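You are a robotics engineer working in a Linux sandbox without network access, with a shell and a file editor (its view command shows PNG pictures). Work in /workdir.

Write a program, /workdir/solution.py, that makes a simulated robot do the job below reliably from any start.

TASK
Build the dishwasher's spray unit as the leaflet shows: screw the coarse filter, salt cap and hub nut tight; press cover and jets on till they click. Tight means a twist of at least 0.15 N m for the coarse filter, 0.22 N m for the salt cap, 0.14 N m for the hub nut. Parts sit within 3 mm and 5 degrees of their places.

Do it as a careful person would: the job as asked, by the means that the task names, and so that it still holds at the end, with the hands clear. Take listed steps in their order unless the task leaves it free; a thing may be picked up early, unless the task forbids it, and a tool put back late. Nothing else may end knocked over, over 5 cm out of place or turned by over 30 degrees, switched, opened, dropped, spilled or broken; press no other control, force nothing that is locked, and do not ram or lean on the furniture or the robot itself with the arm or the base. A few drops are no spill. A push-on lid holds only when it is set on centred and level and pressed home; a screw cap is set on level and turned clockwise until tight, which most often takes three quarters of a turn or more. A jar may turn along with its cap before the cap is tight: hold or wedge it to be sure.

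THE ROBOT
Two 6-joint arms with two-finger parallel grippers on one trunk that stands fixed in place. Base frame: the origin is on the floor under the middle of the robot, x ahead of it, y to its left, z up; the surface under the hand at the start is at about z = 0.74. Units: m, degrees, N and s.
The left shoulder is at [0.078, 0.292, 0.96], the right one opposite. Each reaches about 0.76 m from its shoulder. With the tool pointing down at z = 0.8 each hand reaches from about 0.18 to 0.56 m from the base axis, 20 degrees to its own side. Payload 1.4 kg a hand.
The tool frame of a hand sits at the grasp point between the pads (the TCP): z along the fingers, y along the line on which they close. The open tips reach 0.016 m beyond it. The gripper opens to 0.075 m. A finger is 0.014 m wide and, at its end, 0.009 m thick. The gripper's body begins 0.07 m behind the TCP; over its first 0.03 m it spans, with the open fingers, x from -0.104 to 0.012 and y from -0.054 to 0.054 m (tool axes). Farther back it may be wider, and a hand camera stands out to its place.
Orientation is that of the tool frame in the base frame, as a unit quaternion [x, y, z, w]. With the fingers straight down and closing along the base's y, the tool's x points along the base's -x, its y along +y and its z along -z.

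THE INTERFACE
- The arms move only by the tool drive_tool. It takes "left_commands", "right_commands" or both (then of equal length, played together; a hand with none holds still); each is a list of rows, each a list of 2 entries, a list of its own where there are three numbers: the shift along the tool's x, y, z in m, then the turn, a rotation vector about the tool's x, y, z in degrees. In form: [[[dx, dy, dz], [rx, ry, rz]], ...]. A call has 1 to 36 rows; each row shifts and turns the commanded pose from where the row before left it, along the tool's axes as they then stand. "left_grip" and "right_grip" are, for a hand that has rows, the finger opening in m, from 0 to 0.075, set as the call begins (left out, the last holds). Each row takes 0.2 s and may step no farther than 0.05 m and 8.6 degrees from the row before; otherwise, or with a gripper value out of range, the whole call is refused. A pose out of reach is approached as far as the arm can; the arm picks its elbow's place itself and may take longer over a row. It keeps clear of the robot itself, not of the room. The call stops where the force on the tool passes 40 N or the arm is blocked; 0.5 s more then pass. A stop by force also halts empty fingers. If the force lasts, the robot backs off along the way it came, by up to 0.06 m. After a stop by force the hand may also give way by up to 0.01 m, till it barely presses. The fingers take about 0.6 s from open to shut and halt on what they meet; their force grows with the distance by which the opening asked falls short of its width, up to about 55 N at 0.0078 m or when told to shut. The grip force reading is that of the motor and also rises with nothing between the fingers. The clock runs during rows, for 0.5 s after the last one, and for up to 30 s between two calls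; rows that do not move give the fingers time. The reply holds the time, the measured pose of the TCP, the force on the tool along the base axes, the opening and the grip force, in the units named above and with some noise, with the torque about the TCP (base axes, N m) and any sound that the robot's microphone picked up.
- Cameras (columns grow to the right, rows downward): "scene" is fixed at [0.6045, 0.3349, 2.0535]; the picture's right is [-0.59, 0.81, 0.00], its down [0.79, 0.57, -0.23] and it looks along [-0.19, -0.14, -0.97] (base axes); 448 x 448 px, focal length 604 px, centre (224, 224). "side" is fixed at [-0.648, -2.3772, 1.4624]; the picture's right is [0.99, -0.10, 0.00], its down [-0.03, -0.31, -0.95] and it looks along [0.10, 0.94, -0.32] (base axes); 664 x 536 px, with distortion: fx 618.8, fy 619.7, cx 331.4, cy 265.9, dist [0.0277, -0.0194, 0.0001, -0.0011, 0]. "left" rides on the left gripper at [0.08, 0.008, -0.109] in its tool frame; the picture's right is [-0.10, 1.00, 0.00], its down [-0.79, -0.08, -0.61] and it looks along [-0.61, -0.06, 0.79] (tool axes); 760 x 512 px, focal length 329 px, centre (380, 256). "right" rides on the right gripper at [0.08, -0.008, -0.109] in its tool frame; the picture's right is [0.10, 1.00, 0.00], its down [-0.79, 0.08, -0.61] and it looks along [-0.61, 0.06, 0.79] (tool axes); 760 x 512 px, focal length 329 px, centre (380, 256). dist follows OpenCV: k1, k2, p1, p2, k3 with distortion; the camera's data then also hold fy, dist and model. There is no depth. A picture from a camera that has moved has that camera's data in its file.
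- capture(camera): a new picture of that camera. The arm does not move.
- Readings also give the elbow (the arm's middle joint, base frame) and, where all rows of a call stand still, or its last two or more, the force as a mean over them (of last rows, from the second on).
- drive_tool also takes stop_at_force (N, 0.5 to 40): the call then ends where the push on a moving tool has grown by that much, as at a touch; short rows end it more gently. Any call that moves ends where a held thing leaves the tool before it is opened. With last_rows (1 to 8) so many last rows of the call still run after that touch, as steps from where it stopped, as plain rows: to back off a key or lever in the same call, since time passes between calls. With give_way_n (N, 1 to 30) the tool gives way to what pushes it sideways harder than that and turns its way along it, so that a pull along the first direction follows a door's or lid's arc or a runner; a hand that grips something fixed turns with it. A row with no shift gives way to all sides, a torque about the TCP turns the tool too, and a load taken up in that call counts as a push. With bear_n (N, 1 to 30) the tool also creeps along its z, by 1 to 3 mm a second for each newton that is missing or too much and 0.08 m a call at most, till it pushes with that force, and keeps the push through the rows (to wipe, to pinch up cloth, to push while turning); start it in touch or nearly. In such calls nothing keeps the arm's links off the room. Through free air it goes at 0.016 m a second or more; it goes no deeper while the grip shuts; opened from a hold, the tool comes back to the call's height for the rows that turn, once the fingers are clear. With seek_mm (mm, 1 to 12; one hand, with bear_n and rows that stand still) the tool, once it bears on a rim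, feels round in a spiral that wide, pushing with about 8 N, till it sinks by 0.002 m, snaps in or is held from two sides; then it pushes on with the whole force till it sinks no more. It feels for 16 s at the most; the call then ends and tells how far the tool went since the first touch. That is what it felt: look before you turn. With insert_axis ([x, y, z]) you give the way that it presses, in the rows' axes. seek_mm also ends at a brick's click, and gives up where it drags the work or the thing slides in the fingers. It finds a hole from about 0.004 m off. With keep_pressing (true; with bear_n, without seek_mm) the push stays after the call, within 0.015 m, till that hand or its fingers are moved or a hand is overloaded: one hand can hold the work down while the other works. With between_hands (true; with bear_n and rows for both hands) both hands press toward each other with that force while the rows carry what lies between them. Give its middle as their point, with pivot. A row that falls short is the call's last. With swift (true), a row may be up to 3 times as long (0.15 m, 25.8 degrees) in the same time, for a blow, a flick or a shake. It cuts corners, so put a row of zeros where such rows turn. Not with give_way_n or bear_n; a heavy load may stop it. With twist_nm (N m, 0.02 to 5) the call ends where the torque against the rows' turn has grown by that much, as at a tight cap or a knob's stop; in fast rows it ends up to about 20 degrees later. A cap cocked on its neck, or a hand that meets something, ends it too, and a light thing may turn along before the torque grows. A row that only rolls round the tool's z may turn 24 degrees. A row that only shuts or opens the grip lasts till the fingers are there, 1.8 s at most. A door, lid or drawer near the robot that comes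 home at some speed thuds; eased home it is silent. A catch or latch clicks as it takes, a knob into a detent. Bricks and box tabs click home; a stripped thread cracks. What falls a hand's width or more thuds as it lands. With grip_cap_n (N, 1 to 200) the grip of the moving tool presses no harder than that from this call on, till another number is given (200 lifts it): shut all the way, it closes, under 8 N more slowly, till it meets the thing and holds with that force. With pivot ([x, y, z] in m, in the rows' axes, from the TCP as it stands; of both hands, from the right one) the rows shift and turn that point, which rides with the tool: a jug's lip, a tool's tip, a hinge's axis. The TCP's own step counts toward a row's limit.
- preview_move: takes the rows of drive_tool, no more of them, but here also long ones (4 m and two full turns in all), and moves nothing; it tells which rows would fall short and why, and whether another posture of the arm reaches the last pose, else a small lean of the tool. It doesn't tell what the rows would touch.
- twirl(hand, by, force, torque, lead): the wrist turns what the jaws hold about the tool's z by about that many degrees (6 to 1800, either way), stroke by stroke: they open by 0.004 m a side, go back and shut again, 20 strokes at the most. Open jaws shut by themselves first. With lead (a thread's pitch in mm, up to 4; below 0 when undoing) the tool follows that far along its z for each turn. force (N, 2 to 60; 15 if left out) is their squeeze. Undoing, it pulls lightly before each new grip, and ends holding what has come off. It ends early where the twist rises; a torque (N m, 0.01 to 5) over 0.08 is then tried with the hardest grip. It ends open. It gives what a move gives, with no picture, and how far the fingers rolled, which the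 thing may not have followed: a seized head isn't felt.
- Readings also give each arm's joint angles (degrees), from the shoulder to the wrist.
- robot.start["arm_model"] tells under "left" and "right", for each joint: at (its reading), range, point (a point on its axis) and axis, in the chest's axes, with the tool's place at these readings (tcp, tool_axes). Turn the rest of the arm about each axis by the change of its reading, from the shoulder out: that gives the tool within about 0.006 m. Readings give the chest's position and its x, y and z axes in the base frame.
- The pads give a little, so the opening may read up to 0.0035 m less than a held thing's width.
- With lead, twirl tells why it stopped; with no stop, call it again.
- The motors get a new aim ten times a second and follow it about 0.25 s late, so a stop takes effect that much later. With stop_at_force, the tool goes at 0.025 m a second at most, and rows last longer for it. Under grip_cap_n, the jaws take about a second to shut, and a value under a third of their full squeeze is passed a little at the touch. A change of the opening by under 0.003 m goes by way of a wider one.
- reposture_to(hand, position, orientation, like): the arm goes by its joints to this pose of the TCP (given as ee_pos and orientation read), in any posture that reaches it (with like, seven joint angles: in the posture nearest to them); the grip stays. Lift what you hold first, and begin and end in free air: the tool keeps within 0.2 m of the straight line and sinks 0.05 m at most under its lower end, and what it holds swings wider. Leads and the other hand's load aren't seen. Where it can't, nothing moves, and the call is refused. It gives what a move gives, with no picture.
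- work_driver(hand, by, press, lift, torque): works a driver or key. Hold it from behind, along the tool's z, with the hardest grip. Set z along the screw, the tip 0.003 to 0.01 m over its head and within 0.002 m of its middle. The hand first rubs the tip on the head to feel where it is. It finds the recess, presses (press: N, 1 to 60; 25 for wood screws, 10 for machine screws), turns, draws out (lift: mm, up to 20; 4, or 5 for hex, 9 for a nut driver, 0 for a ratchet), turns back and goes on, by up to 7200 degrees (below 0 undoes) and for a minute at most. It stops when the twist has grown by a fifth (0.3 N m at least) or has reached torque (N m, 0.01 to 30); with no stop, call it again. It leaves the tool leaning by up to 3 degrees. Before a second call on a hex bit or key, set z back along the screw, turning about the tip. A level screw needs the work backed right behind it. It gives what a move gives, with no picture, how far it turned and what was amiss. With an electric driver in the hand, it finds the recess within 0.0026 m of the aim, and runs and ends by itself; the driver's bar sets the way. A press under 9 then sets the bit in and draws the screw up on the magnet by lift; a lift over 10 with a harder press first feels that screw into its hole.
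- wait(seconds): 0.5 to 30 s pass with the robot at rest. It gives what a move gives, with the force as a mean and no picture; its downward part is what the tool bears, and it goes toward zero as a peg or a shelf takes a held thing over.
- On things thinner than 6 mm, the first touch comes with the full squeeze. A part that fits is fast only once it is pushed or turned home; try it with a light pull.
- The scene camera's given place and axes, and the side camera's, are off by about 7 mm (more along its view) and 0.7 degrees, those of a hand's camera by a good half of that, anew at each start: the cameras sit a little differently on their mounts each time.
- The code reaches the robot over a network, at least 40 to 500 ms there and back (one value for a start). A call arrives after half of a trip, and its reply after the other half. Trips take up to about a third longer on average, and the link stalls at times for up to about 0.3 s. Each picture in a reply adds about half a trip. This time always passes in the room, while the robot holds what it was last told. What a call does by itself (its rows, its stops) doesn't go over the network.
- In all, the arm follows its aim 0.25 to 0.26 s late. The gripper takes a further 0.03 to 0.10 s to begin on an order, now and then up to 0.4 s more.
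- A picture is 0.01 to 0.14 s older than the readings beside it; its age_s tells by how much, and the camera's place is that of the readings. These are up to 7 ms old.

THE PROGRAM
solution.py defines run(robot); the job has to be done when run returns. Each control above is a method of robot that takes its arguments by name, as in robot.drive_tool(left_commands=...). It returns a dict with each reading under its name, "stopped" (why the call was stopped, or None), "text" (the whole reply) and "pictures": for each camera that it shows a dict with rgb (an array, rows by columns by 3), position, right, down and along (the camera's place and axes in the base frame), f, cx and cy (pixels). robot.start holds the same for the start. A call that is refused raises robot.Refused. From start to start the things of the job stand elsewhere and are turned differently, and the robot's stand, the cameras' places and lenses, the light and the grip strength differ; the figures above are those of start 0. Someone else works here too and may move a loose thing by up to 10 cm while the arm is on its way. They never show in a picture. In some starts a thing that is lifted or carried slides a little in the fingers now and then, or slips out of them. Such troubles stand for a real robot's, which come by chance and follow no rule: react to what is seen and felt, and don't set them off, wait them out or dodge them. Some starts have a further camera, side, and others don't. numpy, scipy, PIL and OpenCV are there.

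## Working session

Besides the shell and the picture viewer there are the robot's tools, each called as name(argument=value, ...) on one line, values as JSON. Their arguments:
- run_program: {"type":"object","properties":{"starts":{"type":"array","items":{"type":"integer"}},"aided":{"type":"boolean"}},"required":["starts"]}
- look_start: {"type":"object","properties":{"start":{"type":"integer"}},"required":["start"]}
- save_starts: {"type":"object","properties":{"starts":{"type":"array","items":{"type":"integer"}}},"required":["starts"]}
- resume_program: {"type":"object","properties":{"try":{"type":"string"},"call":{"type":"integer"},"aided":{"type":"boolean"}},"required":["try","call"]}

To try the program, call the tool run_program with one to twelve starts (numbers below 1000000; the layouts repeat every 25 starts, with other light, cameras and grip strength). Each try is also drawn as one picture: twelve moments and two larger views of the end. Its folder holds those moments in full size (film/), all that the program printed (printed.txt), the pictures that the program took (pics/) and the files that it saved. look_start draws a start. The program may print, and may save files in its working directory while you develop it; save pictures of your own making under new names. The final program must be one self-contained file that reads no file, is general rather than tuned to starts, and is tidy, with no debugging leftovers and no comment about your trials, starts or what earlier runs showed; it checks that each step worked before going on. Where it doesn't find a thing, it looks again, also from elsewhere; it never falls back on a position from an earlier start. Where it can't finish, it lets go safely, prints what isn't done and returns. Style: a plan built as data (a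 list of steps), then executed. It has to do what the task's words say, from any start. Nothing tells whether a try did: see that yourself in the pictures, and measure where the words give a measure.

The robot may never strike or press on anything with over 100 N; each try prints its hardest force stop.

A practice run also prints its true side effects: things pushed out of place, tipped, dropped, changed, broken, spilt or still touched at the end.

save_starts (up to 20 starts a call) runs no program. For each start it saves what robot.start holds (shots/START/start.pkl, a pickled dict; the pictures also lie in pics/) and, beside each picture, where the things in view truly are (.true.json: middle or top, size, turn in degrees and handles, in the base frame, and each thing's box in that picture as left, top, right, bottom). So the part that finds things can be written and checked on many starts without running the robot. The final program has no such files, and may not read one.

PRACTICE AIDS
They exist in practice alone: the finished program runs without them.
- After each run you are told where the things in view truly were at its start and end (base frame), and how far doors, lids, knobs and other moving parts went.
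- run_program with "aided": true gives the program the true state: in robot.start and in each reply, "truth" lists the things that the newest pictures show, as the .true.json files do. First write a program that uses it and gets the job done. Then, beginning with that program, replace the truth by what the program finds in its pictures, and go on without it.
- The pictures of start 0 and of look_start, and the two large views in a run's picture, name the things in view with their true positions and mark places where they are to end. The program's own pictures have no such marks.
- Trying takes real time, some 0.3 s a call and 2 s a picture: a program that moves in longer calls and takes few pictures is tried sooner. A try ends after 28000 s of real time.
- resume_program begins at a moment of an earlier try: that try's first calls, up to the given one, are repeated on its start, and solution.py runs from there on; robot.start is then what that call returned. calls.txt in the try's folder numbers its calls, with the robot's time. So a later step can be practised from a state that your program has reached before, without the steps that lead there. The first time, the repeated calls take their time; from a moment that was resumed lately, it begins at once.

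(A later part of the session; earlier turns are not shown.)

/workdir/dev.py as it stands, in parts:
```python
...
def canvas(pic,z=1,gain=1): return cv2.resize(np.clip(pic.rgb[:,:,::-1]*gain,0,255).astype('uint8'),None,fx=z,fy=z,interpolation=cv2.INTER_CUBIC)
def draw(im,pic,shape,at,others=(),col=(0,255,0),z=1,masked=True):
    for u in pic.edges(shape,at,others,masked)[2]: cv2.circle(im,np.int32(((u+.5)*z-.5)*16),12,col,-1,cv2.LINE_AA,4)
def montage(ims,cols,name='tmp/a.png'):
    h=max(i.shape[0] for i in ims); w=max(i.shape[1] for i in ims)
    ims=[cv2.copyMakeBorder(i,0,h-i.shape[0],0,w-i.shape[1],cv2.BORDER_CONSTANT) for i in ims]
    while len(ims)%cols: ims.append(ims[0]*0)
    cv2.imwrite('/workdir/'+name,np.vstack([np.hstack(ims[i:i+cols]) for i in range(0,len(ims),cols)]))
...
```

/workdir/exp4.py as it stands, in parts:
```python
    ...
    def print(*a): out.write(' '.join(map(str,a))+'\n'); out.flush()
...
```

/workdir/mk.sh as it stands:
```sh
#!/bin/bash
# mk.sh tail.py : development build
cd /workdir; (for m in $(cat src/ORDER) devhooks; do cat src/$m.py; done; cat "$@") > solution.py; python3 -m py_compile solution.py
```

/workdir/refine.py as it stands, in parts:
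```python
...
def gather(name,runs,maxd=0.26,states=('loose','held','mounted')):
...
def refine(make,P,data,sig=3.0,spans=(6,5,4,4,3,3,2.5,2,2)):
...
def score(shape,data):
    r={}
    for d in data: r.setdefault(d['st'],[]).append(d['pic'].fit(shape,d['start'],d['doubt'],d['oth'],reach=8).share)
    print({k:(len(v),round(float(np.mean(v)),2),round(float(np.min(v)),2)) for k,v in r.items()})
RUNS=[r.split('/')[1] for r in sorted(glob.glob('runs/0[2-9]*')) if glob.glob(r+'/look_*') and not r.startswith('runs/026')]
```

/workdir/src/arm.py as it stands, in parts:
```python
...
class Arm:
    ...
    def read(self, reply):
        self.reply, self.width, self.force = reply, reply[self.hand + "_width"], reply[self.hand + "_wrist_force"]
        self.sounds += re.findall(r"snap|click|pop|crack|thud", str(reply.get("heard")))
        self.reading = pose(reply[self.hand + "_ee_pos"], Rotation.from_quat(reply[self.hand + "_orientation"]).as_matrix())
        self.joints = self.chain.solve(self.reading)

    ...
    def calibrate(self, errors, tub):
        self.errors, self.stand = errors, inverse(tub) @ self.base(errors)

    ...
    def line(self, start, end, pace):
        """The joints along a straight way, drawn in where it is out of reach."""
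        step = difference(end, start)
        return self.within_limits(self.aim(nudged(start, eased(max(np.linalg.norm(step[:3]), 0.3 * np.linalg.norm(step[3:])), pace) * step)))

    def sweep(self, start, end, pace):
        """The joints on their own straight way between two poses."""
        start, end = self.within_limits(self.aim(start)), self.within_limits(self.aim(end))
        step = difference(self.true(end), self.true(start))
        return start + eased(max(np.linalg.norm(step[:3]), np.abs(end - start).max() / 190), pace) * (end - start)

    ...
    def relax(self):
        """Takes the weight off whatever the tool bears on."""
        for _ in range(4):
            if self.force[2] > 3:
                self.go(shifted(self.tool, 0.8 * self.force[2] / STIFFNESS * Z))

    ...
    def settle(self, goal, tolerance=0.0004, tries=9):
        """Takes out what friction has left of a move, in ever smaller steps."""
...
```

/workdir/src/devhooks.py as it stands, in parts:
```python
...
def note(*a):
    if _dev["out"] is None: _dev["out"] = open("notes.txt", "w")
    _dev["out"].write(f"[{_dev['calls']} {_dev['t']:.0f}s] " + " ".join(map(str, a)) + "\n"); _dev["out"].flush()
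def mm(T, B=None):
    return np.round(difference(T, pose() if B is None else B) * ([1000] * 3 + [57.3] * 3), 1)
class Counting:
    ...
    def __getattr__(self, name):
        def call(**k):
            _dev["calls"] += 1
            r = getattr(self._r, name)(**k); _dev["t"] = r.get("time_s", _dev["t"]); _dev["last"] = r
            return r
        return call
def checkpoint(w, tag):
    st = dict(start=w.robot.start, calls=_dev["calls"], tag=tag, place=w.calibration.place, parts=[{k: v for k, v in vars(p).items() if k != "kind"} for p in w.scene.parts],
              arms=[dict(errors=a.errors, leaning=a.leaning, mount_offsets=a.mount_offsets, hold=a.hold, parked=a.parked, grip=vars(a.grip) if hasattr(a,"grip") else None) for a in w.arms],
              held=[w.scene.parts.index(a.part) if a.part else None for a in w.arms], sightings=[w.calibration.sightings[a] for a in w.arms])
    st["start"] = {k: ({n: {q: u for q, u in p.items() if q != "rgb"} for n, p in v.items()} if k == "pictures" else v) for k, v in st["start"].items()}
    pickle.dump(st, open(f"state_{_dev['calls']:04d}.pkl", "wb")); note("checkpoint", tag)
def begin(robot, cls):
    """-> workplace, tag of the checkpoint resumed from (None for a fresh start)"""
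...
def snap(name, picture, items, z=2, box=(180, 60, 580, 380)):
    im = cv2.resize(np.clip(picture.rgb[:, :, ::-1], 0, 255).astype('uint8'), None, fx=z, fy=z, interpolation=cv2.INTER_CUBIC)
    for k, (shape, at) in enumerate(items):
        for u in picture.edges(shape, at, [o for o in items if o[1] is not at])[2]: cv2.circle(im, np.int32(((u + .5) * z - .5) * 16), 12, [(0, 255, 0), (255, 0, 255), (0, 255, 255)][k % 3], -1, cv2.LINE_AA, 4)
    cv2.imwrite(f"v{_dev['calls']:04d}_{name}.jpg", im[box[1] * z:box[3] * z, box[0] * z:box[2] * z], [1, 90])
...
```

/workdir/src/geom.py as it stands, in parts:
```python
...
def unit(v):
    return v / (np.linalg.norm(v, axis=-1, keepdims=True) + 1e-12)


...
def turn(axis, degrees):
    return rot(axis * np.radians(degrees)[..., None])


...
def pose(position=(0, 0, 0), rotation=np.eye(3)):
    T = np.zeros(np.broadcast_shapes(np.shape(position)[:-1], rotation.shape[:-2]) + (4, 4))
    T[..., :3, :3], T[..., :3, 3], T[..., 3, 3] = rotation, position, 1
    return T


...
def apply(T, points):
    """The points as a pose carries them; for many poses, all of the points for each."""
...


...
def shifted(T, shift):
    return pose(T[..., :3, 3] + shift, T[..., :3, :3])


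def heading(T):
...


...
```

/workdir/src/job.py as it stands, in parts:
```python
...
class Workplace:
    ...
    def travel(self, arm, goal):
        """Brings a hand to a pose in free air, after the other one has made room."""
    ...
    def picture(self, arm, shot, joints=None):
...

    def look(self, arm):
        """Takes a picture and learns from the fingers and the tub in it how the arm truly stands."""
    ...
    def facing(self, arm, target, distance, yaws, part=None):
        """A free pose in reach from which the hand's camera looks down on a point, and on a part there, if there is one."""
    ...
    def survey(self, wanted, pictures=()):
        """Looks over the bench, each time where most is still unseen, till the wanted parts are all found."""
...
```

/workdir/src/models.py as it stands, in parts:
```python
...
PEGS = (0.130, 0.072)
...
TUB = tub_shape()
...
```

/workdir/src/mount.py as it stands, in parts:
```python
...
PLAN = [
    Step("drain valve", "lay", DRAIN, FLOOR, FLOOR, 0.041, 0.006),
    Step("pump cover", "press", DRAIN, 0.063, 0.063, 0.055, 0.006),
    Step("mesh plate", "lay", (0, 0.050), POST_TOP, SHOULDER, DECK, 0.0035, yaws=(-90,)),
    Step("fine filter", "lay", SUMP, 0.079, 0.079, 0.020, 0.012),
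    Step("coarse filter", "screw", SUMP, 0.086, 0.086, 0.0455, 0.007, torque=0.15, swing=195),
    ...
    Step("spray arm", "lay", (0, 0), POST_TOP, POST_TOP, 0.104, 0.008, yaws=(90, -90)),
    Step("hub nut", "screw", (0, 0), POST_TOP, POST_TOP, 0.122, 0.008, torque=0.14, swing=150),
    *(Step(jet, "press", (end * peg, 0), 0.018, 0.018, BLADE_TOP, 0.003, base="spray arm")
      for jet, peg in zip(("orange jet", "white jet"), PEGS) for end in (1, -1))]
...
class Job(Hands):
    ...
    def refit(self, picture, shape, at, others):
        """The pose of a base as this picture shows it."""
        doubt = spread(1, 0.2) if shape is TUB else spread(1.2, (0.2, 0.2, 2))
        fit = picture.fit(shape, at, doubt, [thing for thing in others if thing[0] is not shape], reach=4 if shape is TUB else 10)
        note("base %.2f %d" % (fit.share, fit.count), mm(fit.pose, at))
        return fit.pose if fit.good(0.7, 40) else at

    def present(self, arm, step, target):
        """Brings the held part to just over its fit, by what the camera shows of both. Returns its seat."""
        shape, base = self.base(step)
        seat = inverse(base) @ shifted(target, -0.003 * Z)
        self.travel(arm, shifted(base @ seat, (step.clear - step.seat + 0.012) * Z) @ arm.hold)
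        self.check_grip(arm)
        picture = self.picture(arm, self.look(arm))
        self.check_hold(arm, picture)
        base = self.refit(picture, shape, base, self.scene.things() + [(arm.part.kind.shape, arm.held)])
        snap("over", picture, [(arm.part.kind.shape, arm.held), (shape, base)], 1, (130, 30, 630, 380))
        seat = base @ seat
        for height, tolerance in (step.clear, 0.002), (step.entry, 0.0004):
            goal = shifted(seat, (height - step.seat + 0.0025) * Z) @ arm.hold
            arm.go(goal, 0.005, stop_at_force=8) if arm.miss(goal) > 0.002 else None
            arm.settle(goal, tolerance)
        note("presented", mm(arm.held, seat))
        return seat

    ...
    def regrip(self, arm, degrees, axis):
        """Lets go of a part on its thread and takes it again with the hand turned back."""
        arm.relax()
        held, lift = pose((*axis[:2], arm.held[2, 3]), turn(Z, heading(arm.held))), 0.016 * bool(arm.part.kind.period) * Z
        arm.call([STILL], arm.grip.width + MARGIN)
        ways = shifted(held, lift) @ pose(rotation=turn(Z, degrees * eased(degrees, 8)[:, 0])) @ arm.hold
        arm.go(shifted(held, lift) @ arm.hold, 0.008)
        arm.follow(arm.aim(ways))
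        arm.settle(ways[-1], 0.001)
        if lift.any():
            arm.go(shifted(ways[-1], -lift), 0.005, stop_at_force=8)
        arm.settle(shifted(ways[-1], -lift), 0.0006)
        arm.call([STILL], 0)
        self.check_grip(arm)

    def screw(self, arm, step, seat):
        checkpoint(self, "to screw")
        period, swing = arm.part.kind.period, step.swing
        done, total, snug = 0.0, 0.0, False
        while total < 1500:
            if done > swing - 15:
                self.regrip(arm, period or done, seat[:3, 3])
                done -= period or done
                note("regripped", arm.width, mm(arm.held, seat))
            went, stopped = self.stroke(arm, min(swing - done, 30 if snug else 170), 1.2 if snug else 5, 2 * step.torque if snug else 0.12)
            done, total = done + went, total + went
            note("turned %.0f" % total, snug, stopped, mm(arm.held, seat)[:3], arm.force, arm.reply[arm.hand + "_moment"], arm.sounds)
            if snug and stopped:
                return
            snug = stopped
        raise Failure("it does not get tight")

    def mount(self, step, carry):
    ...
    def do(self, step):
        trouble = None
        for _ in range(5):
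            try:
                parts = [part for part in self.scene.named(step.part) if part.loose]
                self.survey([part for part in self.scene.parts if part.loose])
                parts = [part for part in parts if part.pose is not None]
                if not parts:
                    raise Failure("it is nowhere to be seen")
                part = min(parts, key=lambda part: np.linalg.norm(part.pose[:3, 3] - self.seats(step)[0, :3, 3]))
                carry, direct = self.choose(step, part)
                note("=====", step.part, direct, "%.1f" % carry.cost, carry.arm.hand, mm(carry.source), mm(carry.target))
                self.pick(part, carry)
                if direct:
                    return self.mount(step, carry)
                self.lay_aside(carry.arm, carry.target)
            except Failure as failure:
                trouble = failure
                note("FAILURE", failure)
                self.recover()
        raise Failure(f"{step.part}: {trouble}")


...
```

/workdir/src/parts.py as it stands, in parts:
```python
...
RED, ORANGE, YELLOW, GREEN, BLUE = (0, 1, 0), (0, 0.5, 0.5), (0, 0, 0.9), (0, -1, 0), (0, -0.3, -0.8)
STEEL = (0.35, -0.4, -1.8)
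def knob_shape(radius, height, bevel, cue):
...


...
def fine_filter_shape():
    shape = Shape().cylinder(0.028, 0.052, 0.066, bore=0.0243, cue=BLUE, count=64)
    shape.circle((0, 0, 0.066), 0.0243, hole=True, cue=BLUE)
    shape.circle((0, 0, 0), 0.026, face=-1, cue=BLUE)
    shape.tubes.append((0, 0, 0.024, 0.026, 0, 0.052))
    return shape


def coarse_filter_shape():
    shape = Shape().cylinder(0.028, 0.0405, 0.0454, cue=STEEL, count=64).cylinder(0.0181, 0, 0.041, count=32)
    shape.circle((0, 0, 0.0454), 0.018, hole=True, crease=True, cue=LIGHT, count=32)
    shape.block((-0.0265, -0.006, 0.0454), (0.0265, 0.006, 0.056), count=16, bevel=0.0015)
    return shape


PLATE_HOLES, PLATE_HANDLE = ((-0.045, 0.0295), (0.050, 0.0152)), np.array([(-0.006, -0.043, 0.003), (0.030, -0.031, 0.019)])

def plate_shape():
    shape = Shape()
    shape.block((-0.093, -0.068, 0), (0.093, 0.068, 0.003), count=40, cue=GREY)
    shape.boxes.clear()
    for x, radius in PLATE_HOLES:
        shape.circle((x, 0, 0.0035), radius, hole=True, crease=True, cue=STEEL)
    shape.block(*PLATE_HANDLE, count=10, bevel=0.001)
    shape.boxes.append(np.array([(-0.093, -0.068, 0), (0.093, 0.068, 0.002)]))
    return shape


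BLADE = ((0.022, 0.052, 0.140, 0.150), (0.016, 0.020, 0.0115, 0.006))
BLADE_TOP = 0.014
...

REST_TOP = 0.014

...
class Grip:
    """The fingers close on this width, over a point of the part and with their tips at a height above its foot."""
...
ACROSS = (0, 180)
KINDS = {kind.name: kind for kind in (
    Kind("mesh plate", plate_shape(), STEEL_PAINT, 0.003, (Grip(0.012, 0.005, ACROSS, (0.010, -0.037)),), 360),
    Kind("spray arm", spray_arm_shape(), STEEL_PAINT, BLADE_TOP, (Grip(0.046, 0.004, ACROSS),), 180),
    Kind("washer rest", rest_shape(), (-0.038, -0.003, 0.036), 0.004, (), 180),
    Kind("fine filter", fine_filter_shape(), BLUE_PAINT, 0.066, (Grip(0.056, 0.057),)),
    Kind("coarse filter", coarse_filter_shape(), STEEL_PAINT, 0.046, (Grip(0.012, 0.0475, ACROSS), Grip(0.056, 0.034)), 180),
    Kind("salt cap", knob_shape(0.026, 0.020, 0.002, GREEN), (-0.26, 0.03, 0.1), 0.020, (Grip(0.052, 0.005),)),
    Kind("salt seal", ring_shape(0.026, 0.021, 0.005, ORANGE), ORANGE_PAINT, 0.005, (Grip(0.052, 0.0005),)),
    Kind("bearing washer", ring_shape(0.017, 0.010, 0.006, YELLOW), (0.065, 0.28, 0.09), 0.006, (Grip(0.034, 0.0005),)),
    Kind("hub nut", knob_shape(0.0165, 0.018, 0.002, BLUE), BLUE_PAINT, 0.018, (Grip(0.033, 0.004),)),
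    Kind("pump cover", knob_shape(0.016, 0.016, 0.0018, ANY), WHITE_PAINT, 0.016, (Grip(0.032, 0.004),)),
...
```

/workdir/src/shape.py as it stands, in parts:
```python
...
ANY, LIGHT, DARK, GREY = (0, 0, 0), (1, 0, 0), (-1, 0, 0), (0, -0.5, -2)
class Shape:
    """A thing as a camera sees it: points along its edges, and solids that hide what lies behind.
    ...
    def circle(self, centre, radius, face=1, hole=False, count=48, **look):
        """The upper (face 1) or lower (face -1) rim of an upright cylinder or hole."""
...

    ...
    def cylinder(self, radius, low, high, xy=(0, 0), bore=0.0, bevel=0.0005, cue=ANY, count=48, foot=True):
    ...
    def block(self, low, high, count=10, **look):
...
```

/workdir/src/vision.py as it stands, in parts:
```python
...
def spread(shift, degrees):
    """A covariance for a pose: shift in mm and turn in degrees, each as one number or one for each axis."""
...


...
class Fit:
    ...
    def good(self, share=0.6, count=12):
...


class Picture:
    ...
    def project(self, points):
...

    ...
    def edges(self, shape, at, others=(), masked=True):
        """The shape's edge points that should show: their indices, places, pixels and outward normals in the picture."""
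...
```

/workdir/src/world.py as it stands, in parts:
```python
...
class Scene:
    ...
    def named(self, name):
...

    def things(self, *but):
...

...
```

```bash
cd /workdir; python3 - <<'EOF'
s=open('src/parts.py').read()
a=s.index('BLADE = ('); b=s.index('REST_TOP = ')
s=s[:a]+'''BLADE = ((0.022, 0.0503, 0.140), (0.0186, 0.0208, 0.0126))
BLADE_TOP, HUB_TOP, PEG_TOP = 0.013, 0.016, 0.018


def spray_arm_shape():
    shape = Shape().cylinder(0.023, 0, HUB_TOP, bore=0.0094, bevel=0.002)
    shape.circle((0, 0, HUB_TOP), 0.0094, hole=True, crease=True, cue=LIGHT, count=32)
    for end in (1, -1):
        for peg in PEGS:
            shape.cylinder(0.00385, BLADE_TOP, PEG_TOP, (end * peg, 0), bevel=0.0003, cue=DARK, count=12)
        for side, (height, face) in product((1, -1), ((BLADE_TOP, Z), (0.003, -Z))):
            corners = np.c_[np.transpose(BLADE) * (end, side), [height] * 3]
            for a, b, count in zip(corners, corners[1:], (5, 18)):
                shape.line(a, b, face, unit(np.cross(b - a, Z)) * -end * side, count, bevel=0.001)
        shape.line((end * 0.1492, -0.004, BLADE_TOP), (end * 0.1492, 0.004, BLADE_TOP), Z, end * X, 3, bevel=0.001)
    shape.boxes += [np.array([(-x, -y, 0.003), (x, y, BLADE_TOP - 0.001)]) for x, y in ((0.148, 0.011), (0.105, 0.015), (0.075, 0.018))]
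    return shape


'''+s[b:]
open('src/parts.py','w').write(s)
EOF
cat > an17.py <<'EOF'
from refine import *
import functools
def plate(a=.093,b=.068,t=.003,h1=-.045,r1=.0295,h2=.050,r2=.0152,hz=.0035,x0=-.006,x1=.030,y0=-.043,y1=-.031,z1=.019,cue=GREY,hc=STEEL):
    shape = Shape(); shape.block((-a, -b, 0), (a, b, t), count=40, cue=cue); shape.boxes.clear()
    for x, radius in ((h1,r1),(h2,r2)): shape.circle((x, 0, hz), radius, hole=True, crease=True, cue=hc)
    shape.block((x0,y0,t),(x1,y1,z1), count=10, bevel=0.001)
    shape.boxes.append(np.array([(-0.092, -0.067, 0), (0.092, 0.067, 0.002)])); return shape
def fine(r=.028,z0=.052,z1=.066,bore=.0243,rb=.026,bev=.0005):
    shape = Shape().cylinder(r, z0, z1, bore=bore, cue=BLUE, count=64,bevel=bev)
    shape.circle((0, 0, z1), bore, hole=True, cue=BLUE); shape.circle((0, 0, 0), rb, face=-1, cue=BLUE)
    shape.tubes.append((0, 0, 0.024, rb, 0, z0)); return shape
def coarse(r=.028,z0=.0405,z1=.0454,rb=.0181,bore=.018,l=.0265,w=.006,top=.056,bev=.0015):
    shape = Shape().cylinder(r, z0, z1, cue=STEEL, count=64).cylinder(rb, 0, 0.041, count=32)
    shape.circle((0, 0, z1), bore, hole=True, crease=True, cue=LIGHT, count=32)
    shape.block((-l, -w, z1), (l, w, top), count=16, bevel=bev); return shape
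for name,make in (('mesh plate',plate),('fine filter',fine),('coarse filter',coarse)):
    import inspect
    P={k:v.default*1000 for k,v in inspect.signature(make).parameters.items() if isinstance(v.default,float)}
    data=gather(name,RUNS,0.25,('loose','held')); print(name); score(KINDS[name].shape,data); s=refine(make,P,data,sig=1.5); score(s,data)
for name,r,h,b,cue in (('salt cap',26,20,2,GREEN),('hub nut',16.5,18,2,BLUE),('pump cover',16,16,1.8,ANY),('drain valve',9,22,2,RED),('orange jet',8,16,1.8,ORANGE),('white jet',8,13,1.5,ANY)):
    data=gather(name,RUNS,0.22,('loose','held')); print(name); score(KINDS[name].shape,data); s=refine(lambda r,h,b:knob_shape(r,h,b,cue),dict(r=r,h=h,b=b),data,sig=1); score(s,data)
EOF
time python3 an17.py
```

```text
mesh plate
{'loose': (6, 0.88, 0.83), 'held': (6, 0.75, 0.7)}
{'a': 93.43, 'b': 68.34, 't': 2.69, 'h1': -45.34, 'r1': 29.22, 'h2': 50.34, 'r2': 15.23, 'hz': 2.6, 'x0': -7.32, 'x1': 31.11, 'y0': -42.43, 'y1': -29.08, 'z1': 18.59}
{'loose': (6, 0.96, 0.93), 'held': (6, 0.81, 0.76)}
fine filter
{'held': (8, 0.78, 0.71), 'loose': (5, 0.83, 0.77)}
{'r': 28.21, 'z0': 51.49, 'z1': 65.33, 'bore': 24.7, 'rb': 28.28, 'bev': 0.06}
{'held': (8, 0.92, 0.86), 'loose': (5, 0.94, 0.91)}
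coarse filter
{'held': (8, 0.85, 0.67), 'loose': (2, 0.88, 0.86)}
{'r': 28.05, 'z0': 40.67, 'z1': 45.66, 'rb': 17.51, 'bore': 18.12, 'l': 27.44, 'w': 6.21, 'top': 52.71, 'bev': 0.51}
{'held': (8, 0.87, 0.68), 'loose': (2, 0.9, 0.88)}
salt cap
{'loose': (3, 0.96, 0.95), 'held': (3, 0.93, 0.82)}
{'r': 25.99, 'h': 20.65, 'b': 2.62}
{'loose': (3, 0.96, 0.95), 'held': (3, 0.97, 0.92)}
hub nut
{'loose': (2, 0.93, 0.91), 'held': (2, 0.91, 0.82)}
{'r': 16.51, 'h': 18.18, 'b': 2.6}
{'loose': (2, 0.91, 0.88), 'held': (2, 0.94, 0.88)}
pump cover
{'loose': (4, 0.93, 0.86), 'held': (5, 0.95, 0.85)}
{'r': 16.05, 'h': 17.01, 'b': 2.48}
{'loose': (4, 0.93, 0.88), 'held': (5, 0.93, 0.85)}
drain valve
{'held': (4, 1.0, 1.0), 'loose': (2, 1.0, 1.0)}
{'r': 8.95, 'h': 22.42, 'b': 2.45}
{'held': (4, 1.0, 1.0), 'loose': (2, 1.0, 1.0)}
orange jet
{'loose': (6, 0.92, 0.8)}
{'r': 7.82, 'h': 15.52, 'b': 1.25}
{'loose': (6, 0.91, 0.77)}
white jet
{'loose': (5, 0.94, 0.9)}
{'r': 8.0, 'h': 12.52, 'b': 1.32}
{'loose': (5, 0.94, 0.91)}
real	0m35.404s
user	0m34.881s
sys	0m0.448s
```

```bash
cd /workdir; python3 - <<'EOF'
s=open('src/parts.py').read()
s=s.replace('''    shape = Shape().cylinder(0.028, 0.052, 0.066, bore=0.0243, cue=BLUE, count=64)
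    shape.circle((0, 0, 0.066), 0.0243, hole=True, cue=BLUE)
    shape.circle((0, 0, 0), 0.026, face=-1, cue=BLUE)
    shape.tubes.append((0, 0, 0.024, 0.026, 0, 0.052))''','''    shape = Shape().cylinder(0.0282, 0.052, 0.0657, bore=0.0247, bevel=0.0001, cue=BLUE, count=64)
    shape.circle((0, 0, 0.0657), 0.0247, hole=True, cue=BLUE)
    shape.circle((0, 0, 0), 0.0282, face=-1, cue=BLUE)
    shape.tubes.append((0, 0, 0.024, 0.0275, 0, 0.052))''')
s=s.replace("((-0.045, 0.0295), (0.050, 0.0152)), np.array([(-0.006, -0.043, 0.003), (0.030, -0.031, 0.019)])","((-0.0452, 0.0292), (0.0502, 0.0152)), np.array([(-0.0072, -0.0424, 0.003), (0.031, -0.0292, 0.0187)])")
s=s.replace("shape.block((-0.093, -0.068, 0), (0.093, 0.068, 0.003), count=40, cue=GREY)","shape.block((-0.0932, -0.0682, 0), (0.0932, 0.0682, 0.003), count=40, cue=GREY)").replace("shape.circle((x, 0, 0.0035), radius","shape.circle((x, 0, 0.003), radius")
s=s.replace("Grip(0.012, 0.005, ACROSS, (0.010, -0.037))","Grip(0.012, 0.005, ACROSS, (0.010, -0.036))")
s=s.replace("knob_shape(0.026, 0.020, 0.002, GREEN)","knob_shape(0.026, 0.020, 0.0024, GREEN)").replace("knob_shape(0.0165, 0.018, 0.002, BLUE)","knob_shape(0.0165, 0.018, 0.0024, BLUE)")
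open('src/parts.py','w').write(s)
EOF
cat > an18.py <<'EOF'
from refine import *
ims=[]
for name,n in (('coarse filter',5),('fine filter',3),('mesh plate',2)):
  data=gather(name,RUNS,0.22,('loose','held'))
  for d in data[::max(1,len(data)//n)][:n]:
    pic=d['pic']; pic.rgb=pic.rgb.astype(np.float32); z=3 if 'plate' not in name else 1.5; im=cv2.resize(canvas(pic,1),None,fx=z,fy=z,interpolation=cv2.INTER_CUBIC); draw(im,pic,KINDS[name].shape,d['at'],z=z)
    u=np.int32(pic.project(apply(d['at'],(0,0,0.03 if 'plate' not in name else 0)))*z); u=np.maximum(u,200); ims.append(im[u[1]-200:u[1]+200,u[0]-200:u[0]+200])
montage(ims,5)
EOF
python3 an18.py
```

```text
(no output)
```

View /workdir/tmp/a.png

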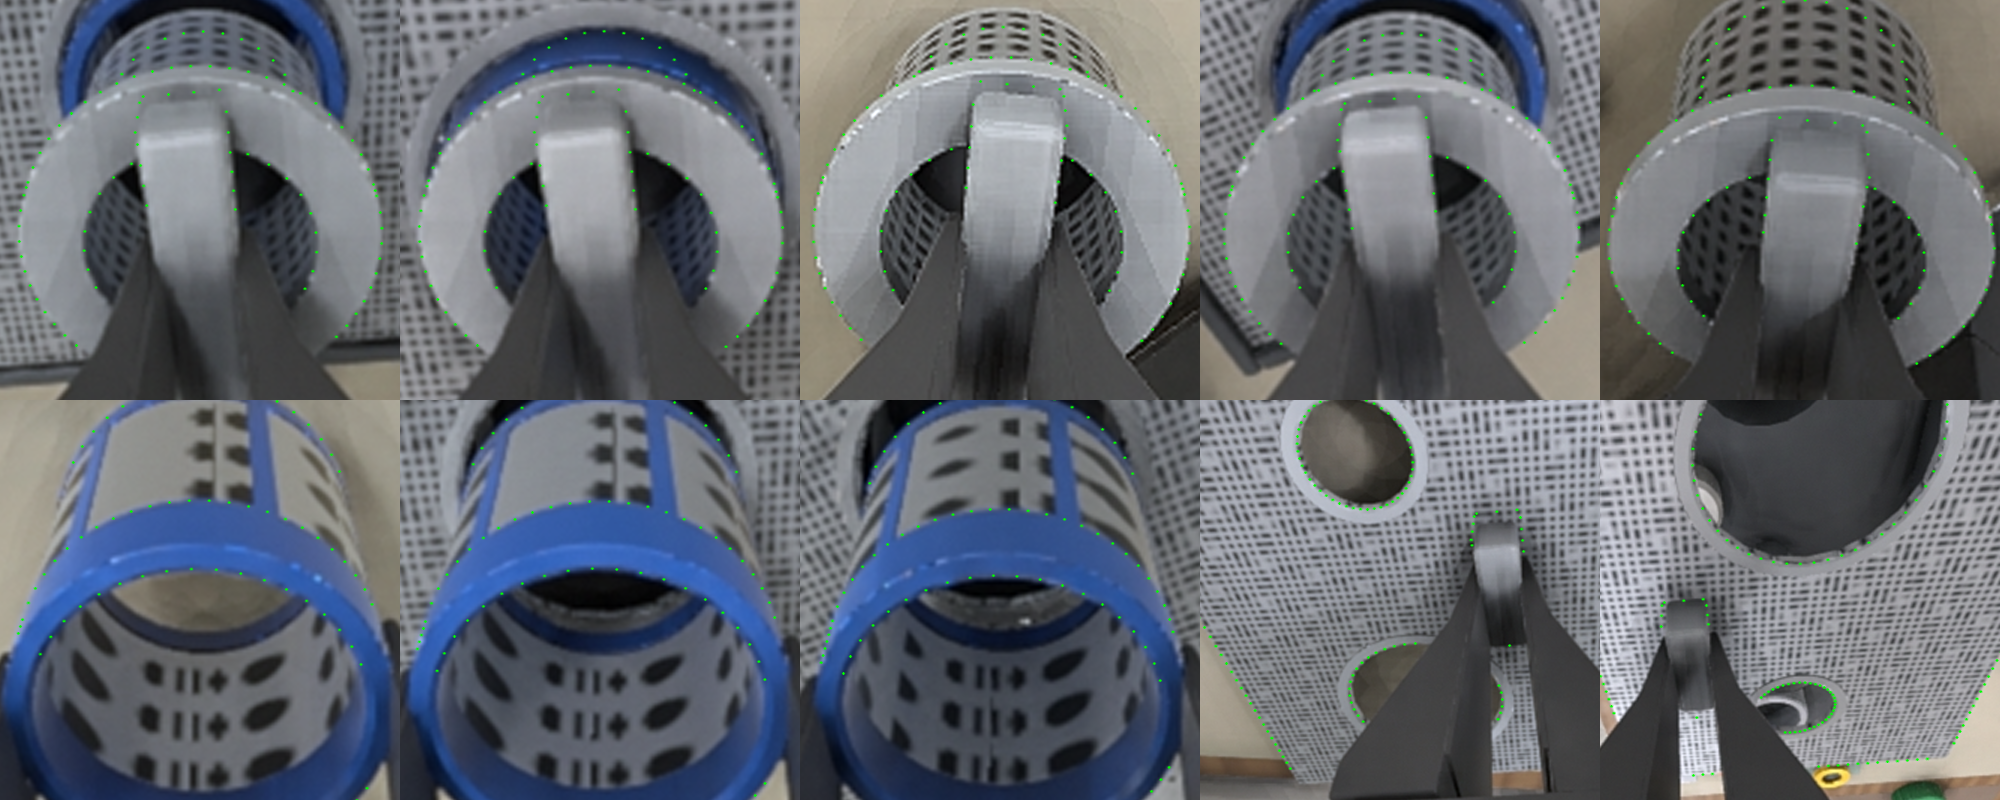

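```bash
cd /workdir; cat > an17.py <<'EOF'
from refine import *
import inspect
def coarse(r=.028,z0=.0405,z1=.0456,rb=.0225,bore=.018,l=.024,w=.006,top=.056):
    shape = Shape().cylinder(r, z0, z1, cue=STEEL, count=64).cylinder(rb, 0, 0.041, count=32)
    shape.circle((0, 0, z1), bore, hole=True, crease=True, cue=LIGHT, count=32)
    shape.block((-l, -w, z1), (l, w, top), count=16, bevel=0.0012); return shape
for name,make in (('coarse filter',coarse),):
    P={k:v.default*1000 for k,v in inspect.signature(make).parameters.items() if isinstance(v.default,float)}
    data=gather(name,RUNS,0.32,('loose','held')); print(name); score(KINDS[name].shape,data); s=refine(make,P,data,sig=0.7); score(s,data)
EOF
time python3 an17.py; grep -n "40 N\|force" runs/027_start7/printed.txt | head; grep -v "as much as\|drive_tool$\|wait$\|capture$" runs/027_start7/calls.txt | head | cut -c1-200
```

```text
coarse filter
{'loose': (12, 0.85, 0.67), 'held': (8, 0.85, 0.67)}
{'r': 28.18, 'z0': 39.64, 'z1': 44.59, 'rb': 22.39, 'bore': 18.18, 'l': 24.78, 'w': 6.06, 'top': 55.3}
{'loose': (12, 0.89, 0.7), 'held': (8, 0.88, 0.68)}
real	0m17.993s
user	0m17.106s
sys	0m0.425s
```

```bash
cd /workdir; python3 - <<'EOF'
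s=open('src/parts.py').read()
s=s.replace('''    shape = Shape().cylinder(0.028, 0.0405, 0.0454, cue=STEEL, count=64).cylinder(0.0181, 0, 0.041, count=32)
    shape.circle((0, 0, 0.0454), 0.018, hole=True, crease=True, cue=LIGHT, count=32)
    shape.block((-0.0265, -0.006, 0.0454), (0.0265, 0.006, 0.056), count=16, bevel=0.0015)''','''    shape = Shape().cylinder(0.0281, 0.040, 0.045, cue=STEEL, count=64).cylinder(0.0224, 0, 0.040, count=32)
    shape.circle((0, 0, 0.045), 0.0181, hole=True, crease=True, cue=LIGHT, count=32)
    shape.block((-0.0246, -0.006, 0.045), (0.0246, 0.006, 0.0557), count=16, bevel=0.0012)''')
open('src/parts.py','w').write(s)
s=open('src/mount.py').read()
s=s.replace('''        doubt = spread(1, 0.2) if shape is TUB else spread(1.2, (0.2, 0.2, 2))
        fit = picture.fit(shape, at, doubt, [thing for thing in others if thing[0] is not shape], reach=4 if shape is TUB else 10)
''','''        doubt, others = spread(1, (0.3, 0.3, 0.2 if shape is TUB else 2)), [thing for thing in others if thing[0] is not shape]
        fit = picture.fit(shape, at, doubt, others, reach=4)
        if shape is not TUB and not fit.good(0.75, 40):
            starts = at @ pose(rotation=turn(Z, np.arange(-90, 90, 1.5)))
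            start = max(starts, key=lambda at: picture.sweep(shape, at, 3, others)[0] * min(len(picture.edges(shape, at, others)[0]), 80))
            fit = picture.fit(shape, start, doubt, others, reach=4)
''')
s=s.replace('''        seat = base @ seat
''','''        if step.base != "tub":
            self.scene.named(step.base)[0].pose = pose((0, 0, 0.104), turn(Z, heading(base)))
        seat = base @ seat
''')
s=s.replace("0.122, 0.008, torque=0.14","0.120, 0.013, torque=0.14").replace("0.018, 0.018, BLADE_TOP, 0.003","PEG_TOP, PEG_TOP, BLADE_TOP, 0.003")
s=s.replace("2 * step.torque if snug","step.torque + 0.25 if snug").replace("arm.settle(shifted(ways[-1], -lift), 0.0006)","arm.settle(shifted(ways[-1], -lift), 0.001, 4)").replace("        arm.settle(ways[-1], 0.001)\n        if lift.any():\n","        if lift.any():\n            arm.settle(ways[-1], 0.001, 4)\n")
open('src/mount.py','w').write(s)
s=open('src/devhooks.py').read()
s=s.replace('''_dev["last"] = r
''','''_dev["last"] = r
            if r.get("stopped") and "as much as" not in r["stopped"] and "amount asked" not in r["stopped"]: note("STOP", r["stopped"])
''')
open('src/devhooks.py','w').write(s)
EOF
cat > exp11.py <<'EOF'
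def yawcheck(w):
    sp=w.scene.named('spray arm')[0]; arm=[a for a in w.arms if not a.parked][0]
    g=w.facing(arm,np.array([0,0,.11]),.12,range(0,360,15)); w.travel(arm,g); pic=w.picture(arm,w.look(arm))
    at=w.refit(pic,sp.kind.shape,sp.pose,w.scene.things()); note('YAW',mm(at)); sp.pose=pose((0,0,.104),turn(Z,heading(at))); snap('yaw',pic,[(sp.kind.shape,at)],1,(130,30,630,380))
def run(robot):
    w,tag=begin(robot,Job)
    try:
        if tag is None: w.survey(w.scene.parts,w.calibrate()); checkpoint(w,0)
        for k,step in enumerate(PLAN):
            if k<7: continue
            w.do(step); checkpoint(w,k+1)
            if k>=9: yawcheck(w)
        print('all done')
    except Failure as f: print('gave up',f)
EOF
sed -i 's/for _ in range(5):\n            try/XX/' src/mount.py; python3 - <<'EOF'
s=open('/workdir/src/mount.py').read()
s=s.replace("        for _ in range(5):\n            try:","        for _ in range(4):\n            try:")
open('/workdir/src/mount.py','w').write(s)
EOF
./mk.sh exp11.py
```

```text
(no output)
```

run_program(starts=[7,15,13,14])

```text
start 7: the program ran to its end; ended at 197 s after 106 calls; force stops 0; side effects: none; picture: runs/028_start7/film.png
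truly, at the start (base frame, m): drain valve middle [0.546, -0.075, 0.751], turned -20.0 degrees; mesh plate middle [0.389, 0.328, 0.749], turned -102.0 degrees; fine filter middle [0.629, -0.019, 0.773], turned 4.0 degrees; salt seal middle [0.48, -0.118, 0.756], turned -90.0 degrees; bearing washer middle [0.48, -0.192, 0.757], turned -90.0 degrees; spray arm middle [0.581, 0.282, 0.749], turned -100.0 degrees; pump cover middle [0.542, 0.005, 0.748], turned 175.0 degrees; coarse filter middle [0.332, -0.112, 0.768], turned 176.0 degrees; salt cap middle [0.583, -0.271, 0.75], turned -34.0 degrees; hub nut middle [0.314, -0.195, 0.749], turned 26.0 degrees; orange jet middle [0.377, -0.171, 0.748], turned -4.0 degrees; orange jet middle [0.554, -0.133, 0.748], turned -116.0 degrees; white jet middle [0.648, -0.128, 0.746], turned -159.0 degrees; white jet middle [0.415, -0.06, 0.746], turned -141.0 degrees; crumb catcher middle [0.36, -0.325, 0.765], turned -90.0 degrees; washer rest middle [0.48, -0.15, 0.747], turned -90.0 degrees
truly, at the end (base frame, m): drain valve middle [0.546, -0.075, 0.751], turned -20.0 degrees; mesh plate middle [0.389, 0.328, 0.749], turned -102.0 degrees; fine filter middle [0.629, -0.019, 0.773], turned 4.0 degrees; salt seal middle [0.48, -0.118, 0.756], turned -90.0 degrees; bearing washer middle [0.41, 0.085, 0.841], turned -80.0 degrees; spray arm middle [0.41, 0.085, 0.853], turned -90.0 degrees; pump cover middle [0.542, 0.005, 0.748], turned 175.0 degrees; coarse filter middle [0.332, -0.112, 0.768], turned 176.0 degrees; salt cap middle [0.583, -0.271, 0.75], turned -34.0 degrees; hub nut middle [0.314, -0.195, 0.749], turned 26.0 degrees; orange jet middle [0.377, -0.171, 0.748], turned -4.0 degrees; orange jet middle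 [0.554, -0.133, 0.748], turned -116.0 degrees; white jet middle [0.648, -0.128, 0.746], turned -159.0 degrees; white jet middle [0.415, -0.06, 0.746], turned -141.0 degrees; washer rest middle [0.48, -0.15, 0.747], turned -90.0 degrees; trap bottom middle [0.36, -0.415, 0.768], turned -78.0 degrees
gave up hub nut: no hand can take it

start 15: the program ran to its end; ended at 543 s after 219 calls; force stops 0; side effects: none; picture: runs/028_start15/film.png
truly, at the start (base frame, m): drain valve middle [0.311, -0.047, 0.751], turned 142.0 degrees; mesh plate middle [0.389, 0.33, 0.749], turned -100.0 degrees; fine filter middle [0.536, 0.007, 0.773], turned 128.0 degrees; salt seal middle [0.406, -0.124, 0.756], turned -97.0 degrees; bearing washer middle [0.397, -0.197, 0.757], turned -97.0 degrees; spray arm middle [0.602, 0.298, 0.749], turned 111.0 degrees; pump cover middle [0.613, 0.066, 0.748], turned 4.0 degrees; coarse filter middle [0.532, -0.112, 0.768], turned 28.0 degrees; salt cap middle [0.587, -0.276, 0.75], turned -132.0 degrees; hub nut middle [0.323, -0.23, 0.749], turned -61.0 degrees; orange jet middle [0.448, -0.055, 0.748], turned -4.0 degrees; orange jet middle [0.325, -0.157, 0.748], turned -33.0 degrees; white jet middle [0.499, -0.276, 0.746], turned -166.0 degrees; white jet middle [0.372, -0.281, 0.746], turned -82.0 degrees; crumb catcher middle [0.36, -0.325, 0.765], turned -90.0 degrees; washer rest middle [0.402, -0.156, 0.747], turned -97.0 degrees
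truly, at the end (base frame, m): drain valve middle [0.311, -0.047, 0.751], turned 142.0 degrees; mesh plate middle [0.389, 0.33, 0.749], turned -100.0 degrees; fine filter middle [0.536, 0.007, 0.773], turned 128.0 degrees; salt seal middle [0.406, -0.124, 0.756], turned -97.0 degrees; bearing washer middle [0.41, 0.085, 0.841], turned 149.0 degrees; spray arm middle [0.41, 0.085, 0.853], turned -82.0 degrees; pump cover middle [0.613, 0.066, 0.748], turned 4.0 degrees; coarse filter middle [0.532, -0.112, 0.768], turned 28.0 degrees; salt cap middle [0.587, -0.276, 0.75], turned -132.0 degrees; hub nut middle [0.41, 0.085, 0.872], turned -174.0 degrees; orange jet middle [0.448, -0.055, 0.748], turned -4.0 degrees; orange jet middle [0.325, -0.157, 0.748], turned -33.0 degrees; white jet middle [0.372, -0.281, 0.746], turned -82.0 degrees; trap bottom middle [0.36, -0.415, 0.768], turned -78.0 degrees; crumb catcher middle [0.36, -0.325, 0.765], turned -90.0 degrees; washer rest middle [0.402, -0.156, 0.747], turned -97.0 degrees
gave up the left hand was stopped on its way: stopped in row 4 (left hand): the held thing left the tool; the commanded pose is now the measured one

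start 13: the program ran to its end; ended at 507 s after 203 calls; force stops 0; side effects: none; picture: runs/028_start13/film.png
truly, at the start (base frame, m): drain valve middle [0.457, 0.042, 0.751], turned -80.0 degrees; mesh plate middle [0.342, 0.46, 0.749], turned 35.0 degrees; fine filter middle [0.262, -0.069, 0.773], turned 166.0 degrees; salt seal middle [0.403, -0.02, 0.756], turned -83.0 degrees; bearing washer middle [0.413, -0.094, 0.757], turned -83.0 degrees; spray arm middle [0.532, 0.318, 0.749], turned -92.0 degrees; pump cover middle [0.312, -0.158, 0.748], turned 102.0 degrees; coarse filter middle [0.526, 0.101, 0.768], turned -104.0 degrees; salt cap middle [0.53, -0.052, 0.75], turned 69.0 degrees; hub nut middle [0.452, -0.157, 0.749], turned 7.0 degrees; orange jet middle [0.434, 0.228, 0.748], turned -180.0 degrees; white jet middle [0.327, 0.062, 0.746], turned -46.0 degrees; white jet middle [0.237, -0.157, 0.746], turned 15.0 degrees; crumb catcher middle [0.26, -0.225, 0.765], turned -90.0 degrees; trap body middle [0.368, -0.275, 0.779], turned 80.0 degrees; washer rest middle [0.407, -0.052, 0.747], turned -83.0 degrees
truly, at the end (base frame, m): drain valve middle [0.457, 0.042, 0.751], turned -80.0 degrees; mesh plate middle [0.342, 0.46, 0.749], turned 35.0 degrees; fine filter middle [0.262, -0.069, 0.773], turned 166.0 degrees; salt seal middle [0.403, -0.02, 0.756], turned -83.0 degrees; spray arm middle [0.31, 0.185, 0.853], turned -90.0 degrees; pump cover middle [0.312, -0.158, 0.748], turned 102.0 degrees; coarse filter middle [0.526, 0.101, 0.768], turned -104.0 degrees; salt cap middle [0.53, -0.052, 0.75], turned 69.0 degrees; hub nut middle [0.31, 0.185, 0.872], turned -167.0 degrees; white jet middle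 [0.237, -0.157, 0.746], turned 15.0 degrees; leaflet middle [0.689, 0.195, 0.873], turned -90.0 degrees; trap bottom middle [0.26, -0.315, 0.768], turned -78.0 degrees; trap body middle [0.368, -0.275, 0.779], turned 80.0 degrees; crumb catcher middle [0.26, -0.225, 0.765], turned -90.0 degrees; cone washer middle [0.485, -0.375, 0.752], turned -90.0 degrees; large seal middle [0.485, -0.29, 0.758], turned -90.0 degrees
gave up it slipped from the fingers

start 14: the program ran to its end; ended at 526 s after 203 calls; force stops 1, the hardest at 40 N; side effects: sp nut is still touched; picture: runs/028_start14/film.png
truly, at the start (base frame, m): drain valve middle [0.313, -0.086, 0.751], turned 138.0 degrees; mesh plate middle [0.375, 0.411, 0.749], turned -84.0 degrees; fine filter middle [0.541, 0.175, 0.773], turned -139.0 degrees; salt seal middle [0.438, -0.034, 0.756], turned -97.0 degrees; bearing washer middle [0.43, -0.108, 0.757], turned -97.0 degrees; spray arm middle [0.529, 0.388, 0.749], turned 104.0 degrees; pump cover middle [0.558, 0.086, 0.748], turned 140.0 degrees; coarse filter middle [0.62, -0.007, 0.768], turned 144.0 degrees; salt cap middle [0.647, -0.15, 0.75], turned -8.0 degrees; hub nut middle [0.528, -0.175, 0.749], turned 8.0 degrees; orange jet middle [0.617, -0.221, 0.748], turned 105.0 degrees; orange jet middle [0.326, 0.103, 0.748], turned -60.0 degrees; white jet middle [0.503, -0.044, 0.746], turned 87.0 degrees; white jet middle [0.5, -0.128, 0.746], turned 19.0 degrees; crumb catcher middle [0.36, -0.275, 0.765], turned -90.0 degrees; washer rest middle [0.434, -0.066, 0.747], turned -97.0 degrees
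truly, at the end (base frame, m): drain valve middle [0.313, -0.086, 0.751], turned 138.0 degrees; mesh plate middle [0.375, 0.411, 0.749], turned -84.0 degrees; fine filter middle [0.541, 0.175, 0.773], turned -139.0 degrees; salt seal middle [0.438, -0.034, 0.756], turned -97.0 degrees; bearing washer middle [0.41, 0.135, 0.841], turned 71.0 degrees; spray arm middle [0.409, 0.135, 0.853], turned 81.0 degrees; pump cover middle [0.558, 0.086, 0.748], turned 140.0 degrees; coarse filter middle [0.62, -0.007, 0.768], turned 144.0 degrees; salt cap middle [0.647, -0.15, 0.75], turned -8.0 degrees; hub nut middle [0.41, 0.135, 0.872], turned -174.0 degrees; orange jet middle [0.326, 0.103, 0.748], turned -60.0 degrees; white jet middle [0.503, -0.044, 0.746], turned 87.0 degrees; white jet middle [0.5, -0.128, 0.746], turned 19.0 degrees; washer rest middle [0.434, -0.066, 0.747], turned -97.0 degrees; trap bottom middle [0.36, -0.365, 0.768], turned -78.0 degrees; crumb catcher middle [0.36, -0.275, 0.765], turned -90.0 degrees
gave up the left hand was stopped on its way: stopped in row 2 (left hand): the force on the tool passed its limit at 40 N (the readings are from after the stop); the commanded pose is now the measured one
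```

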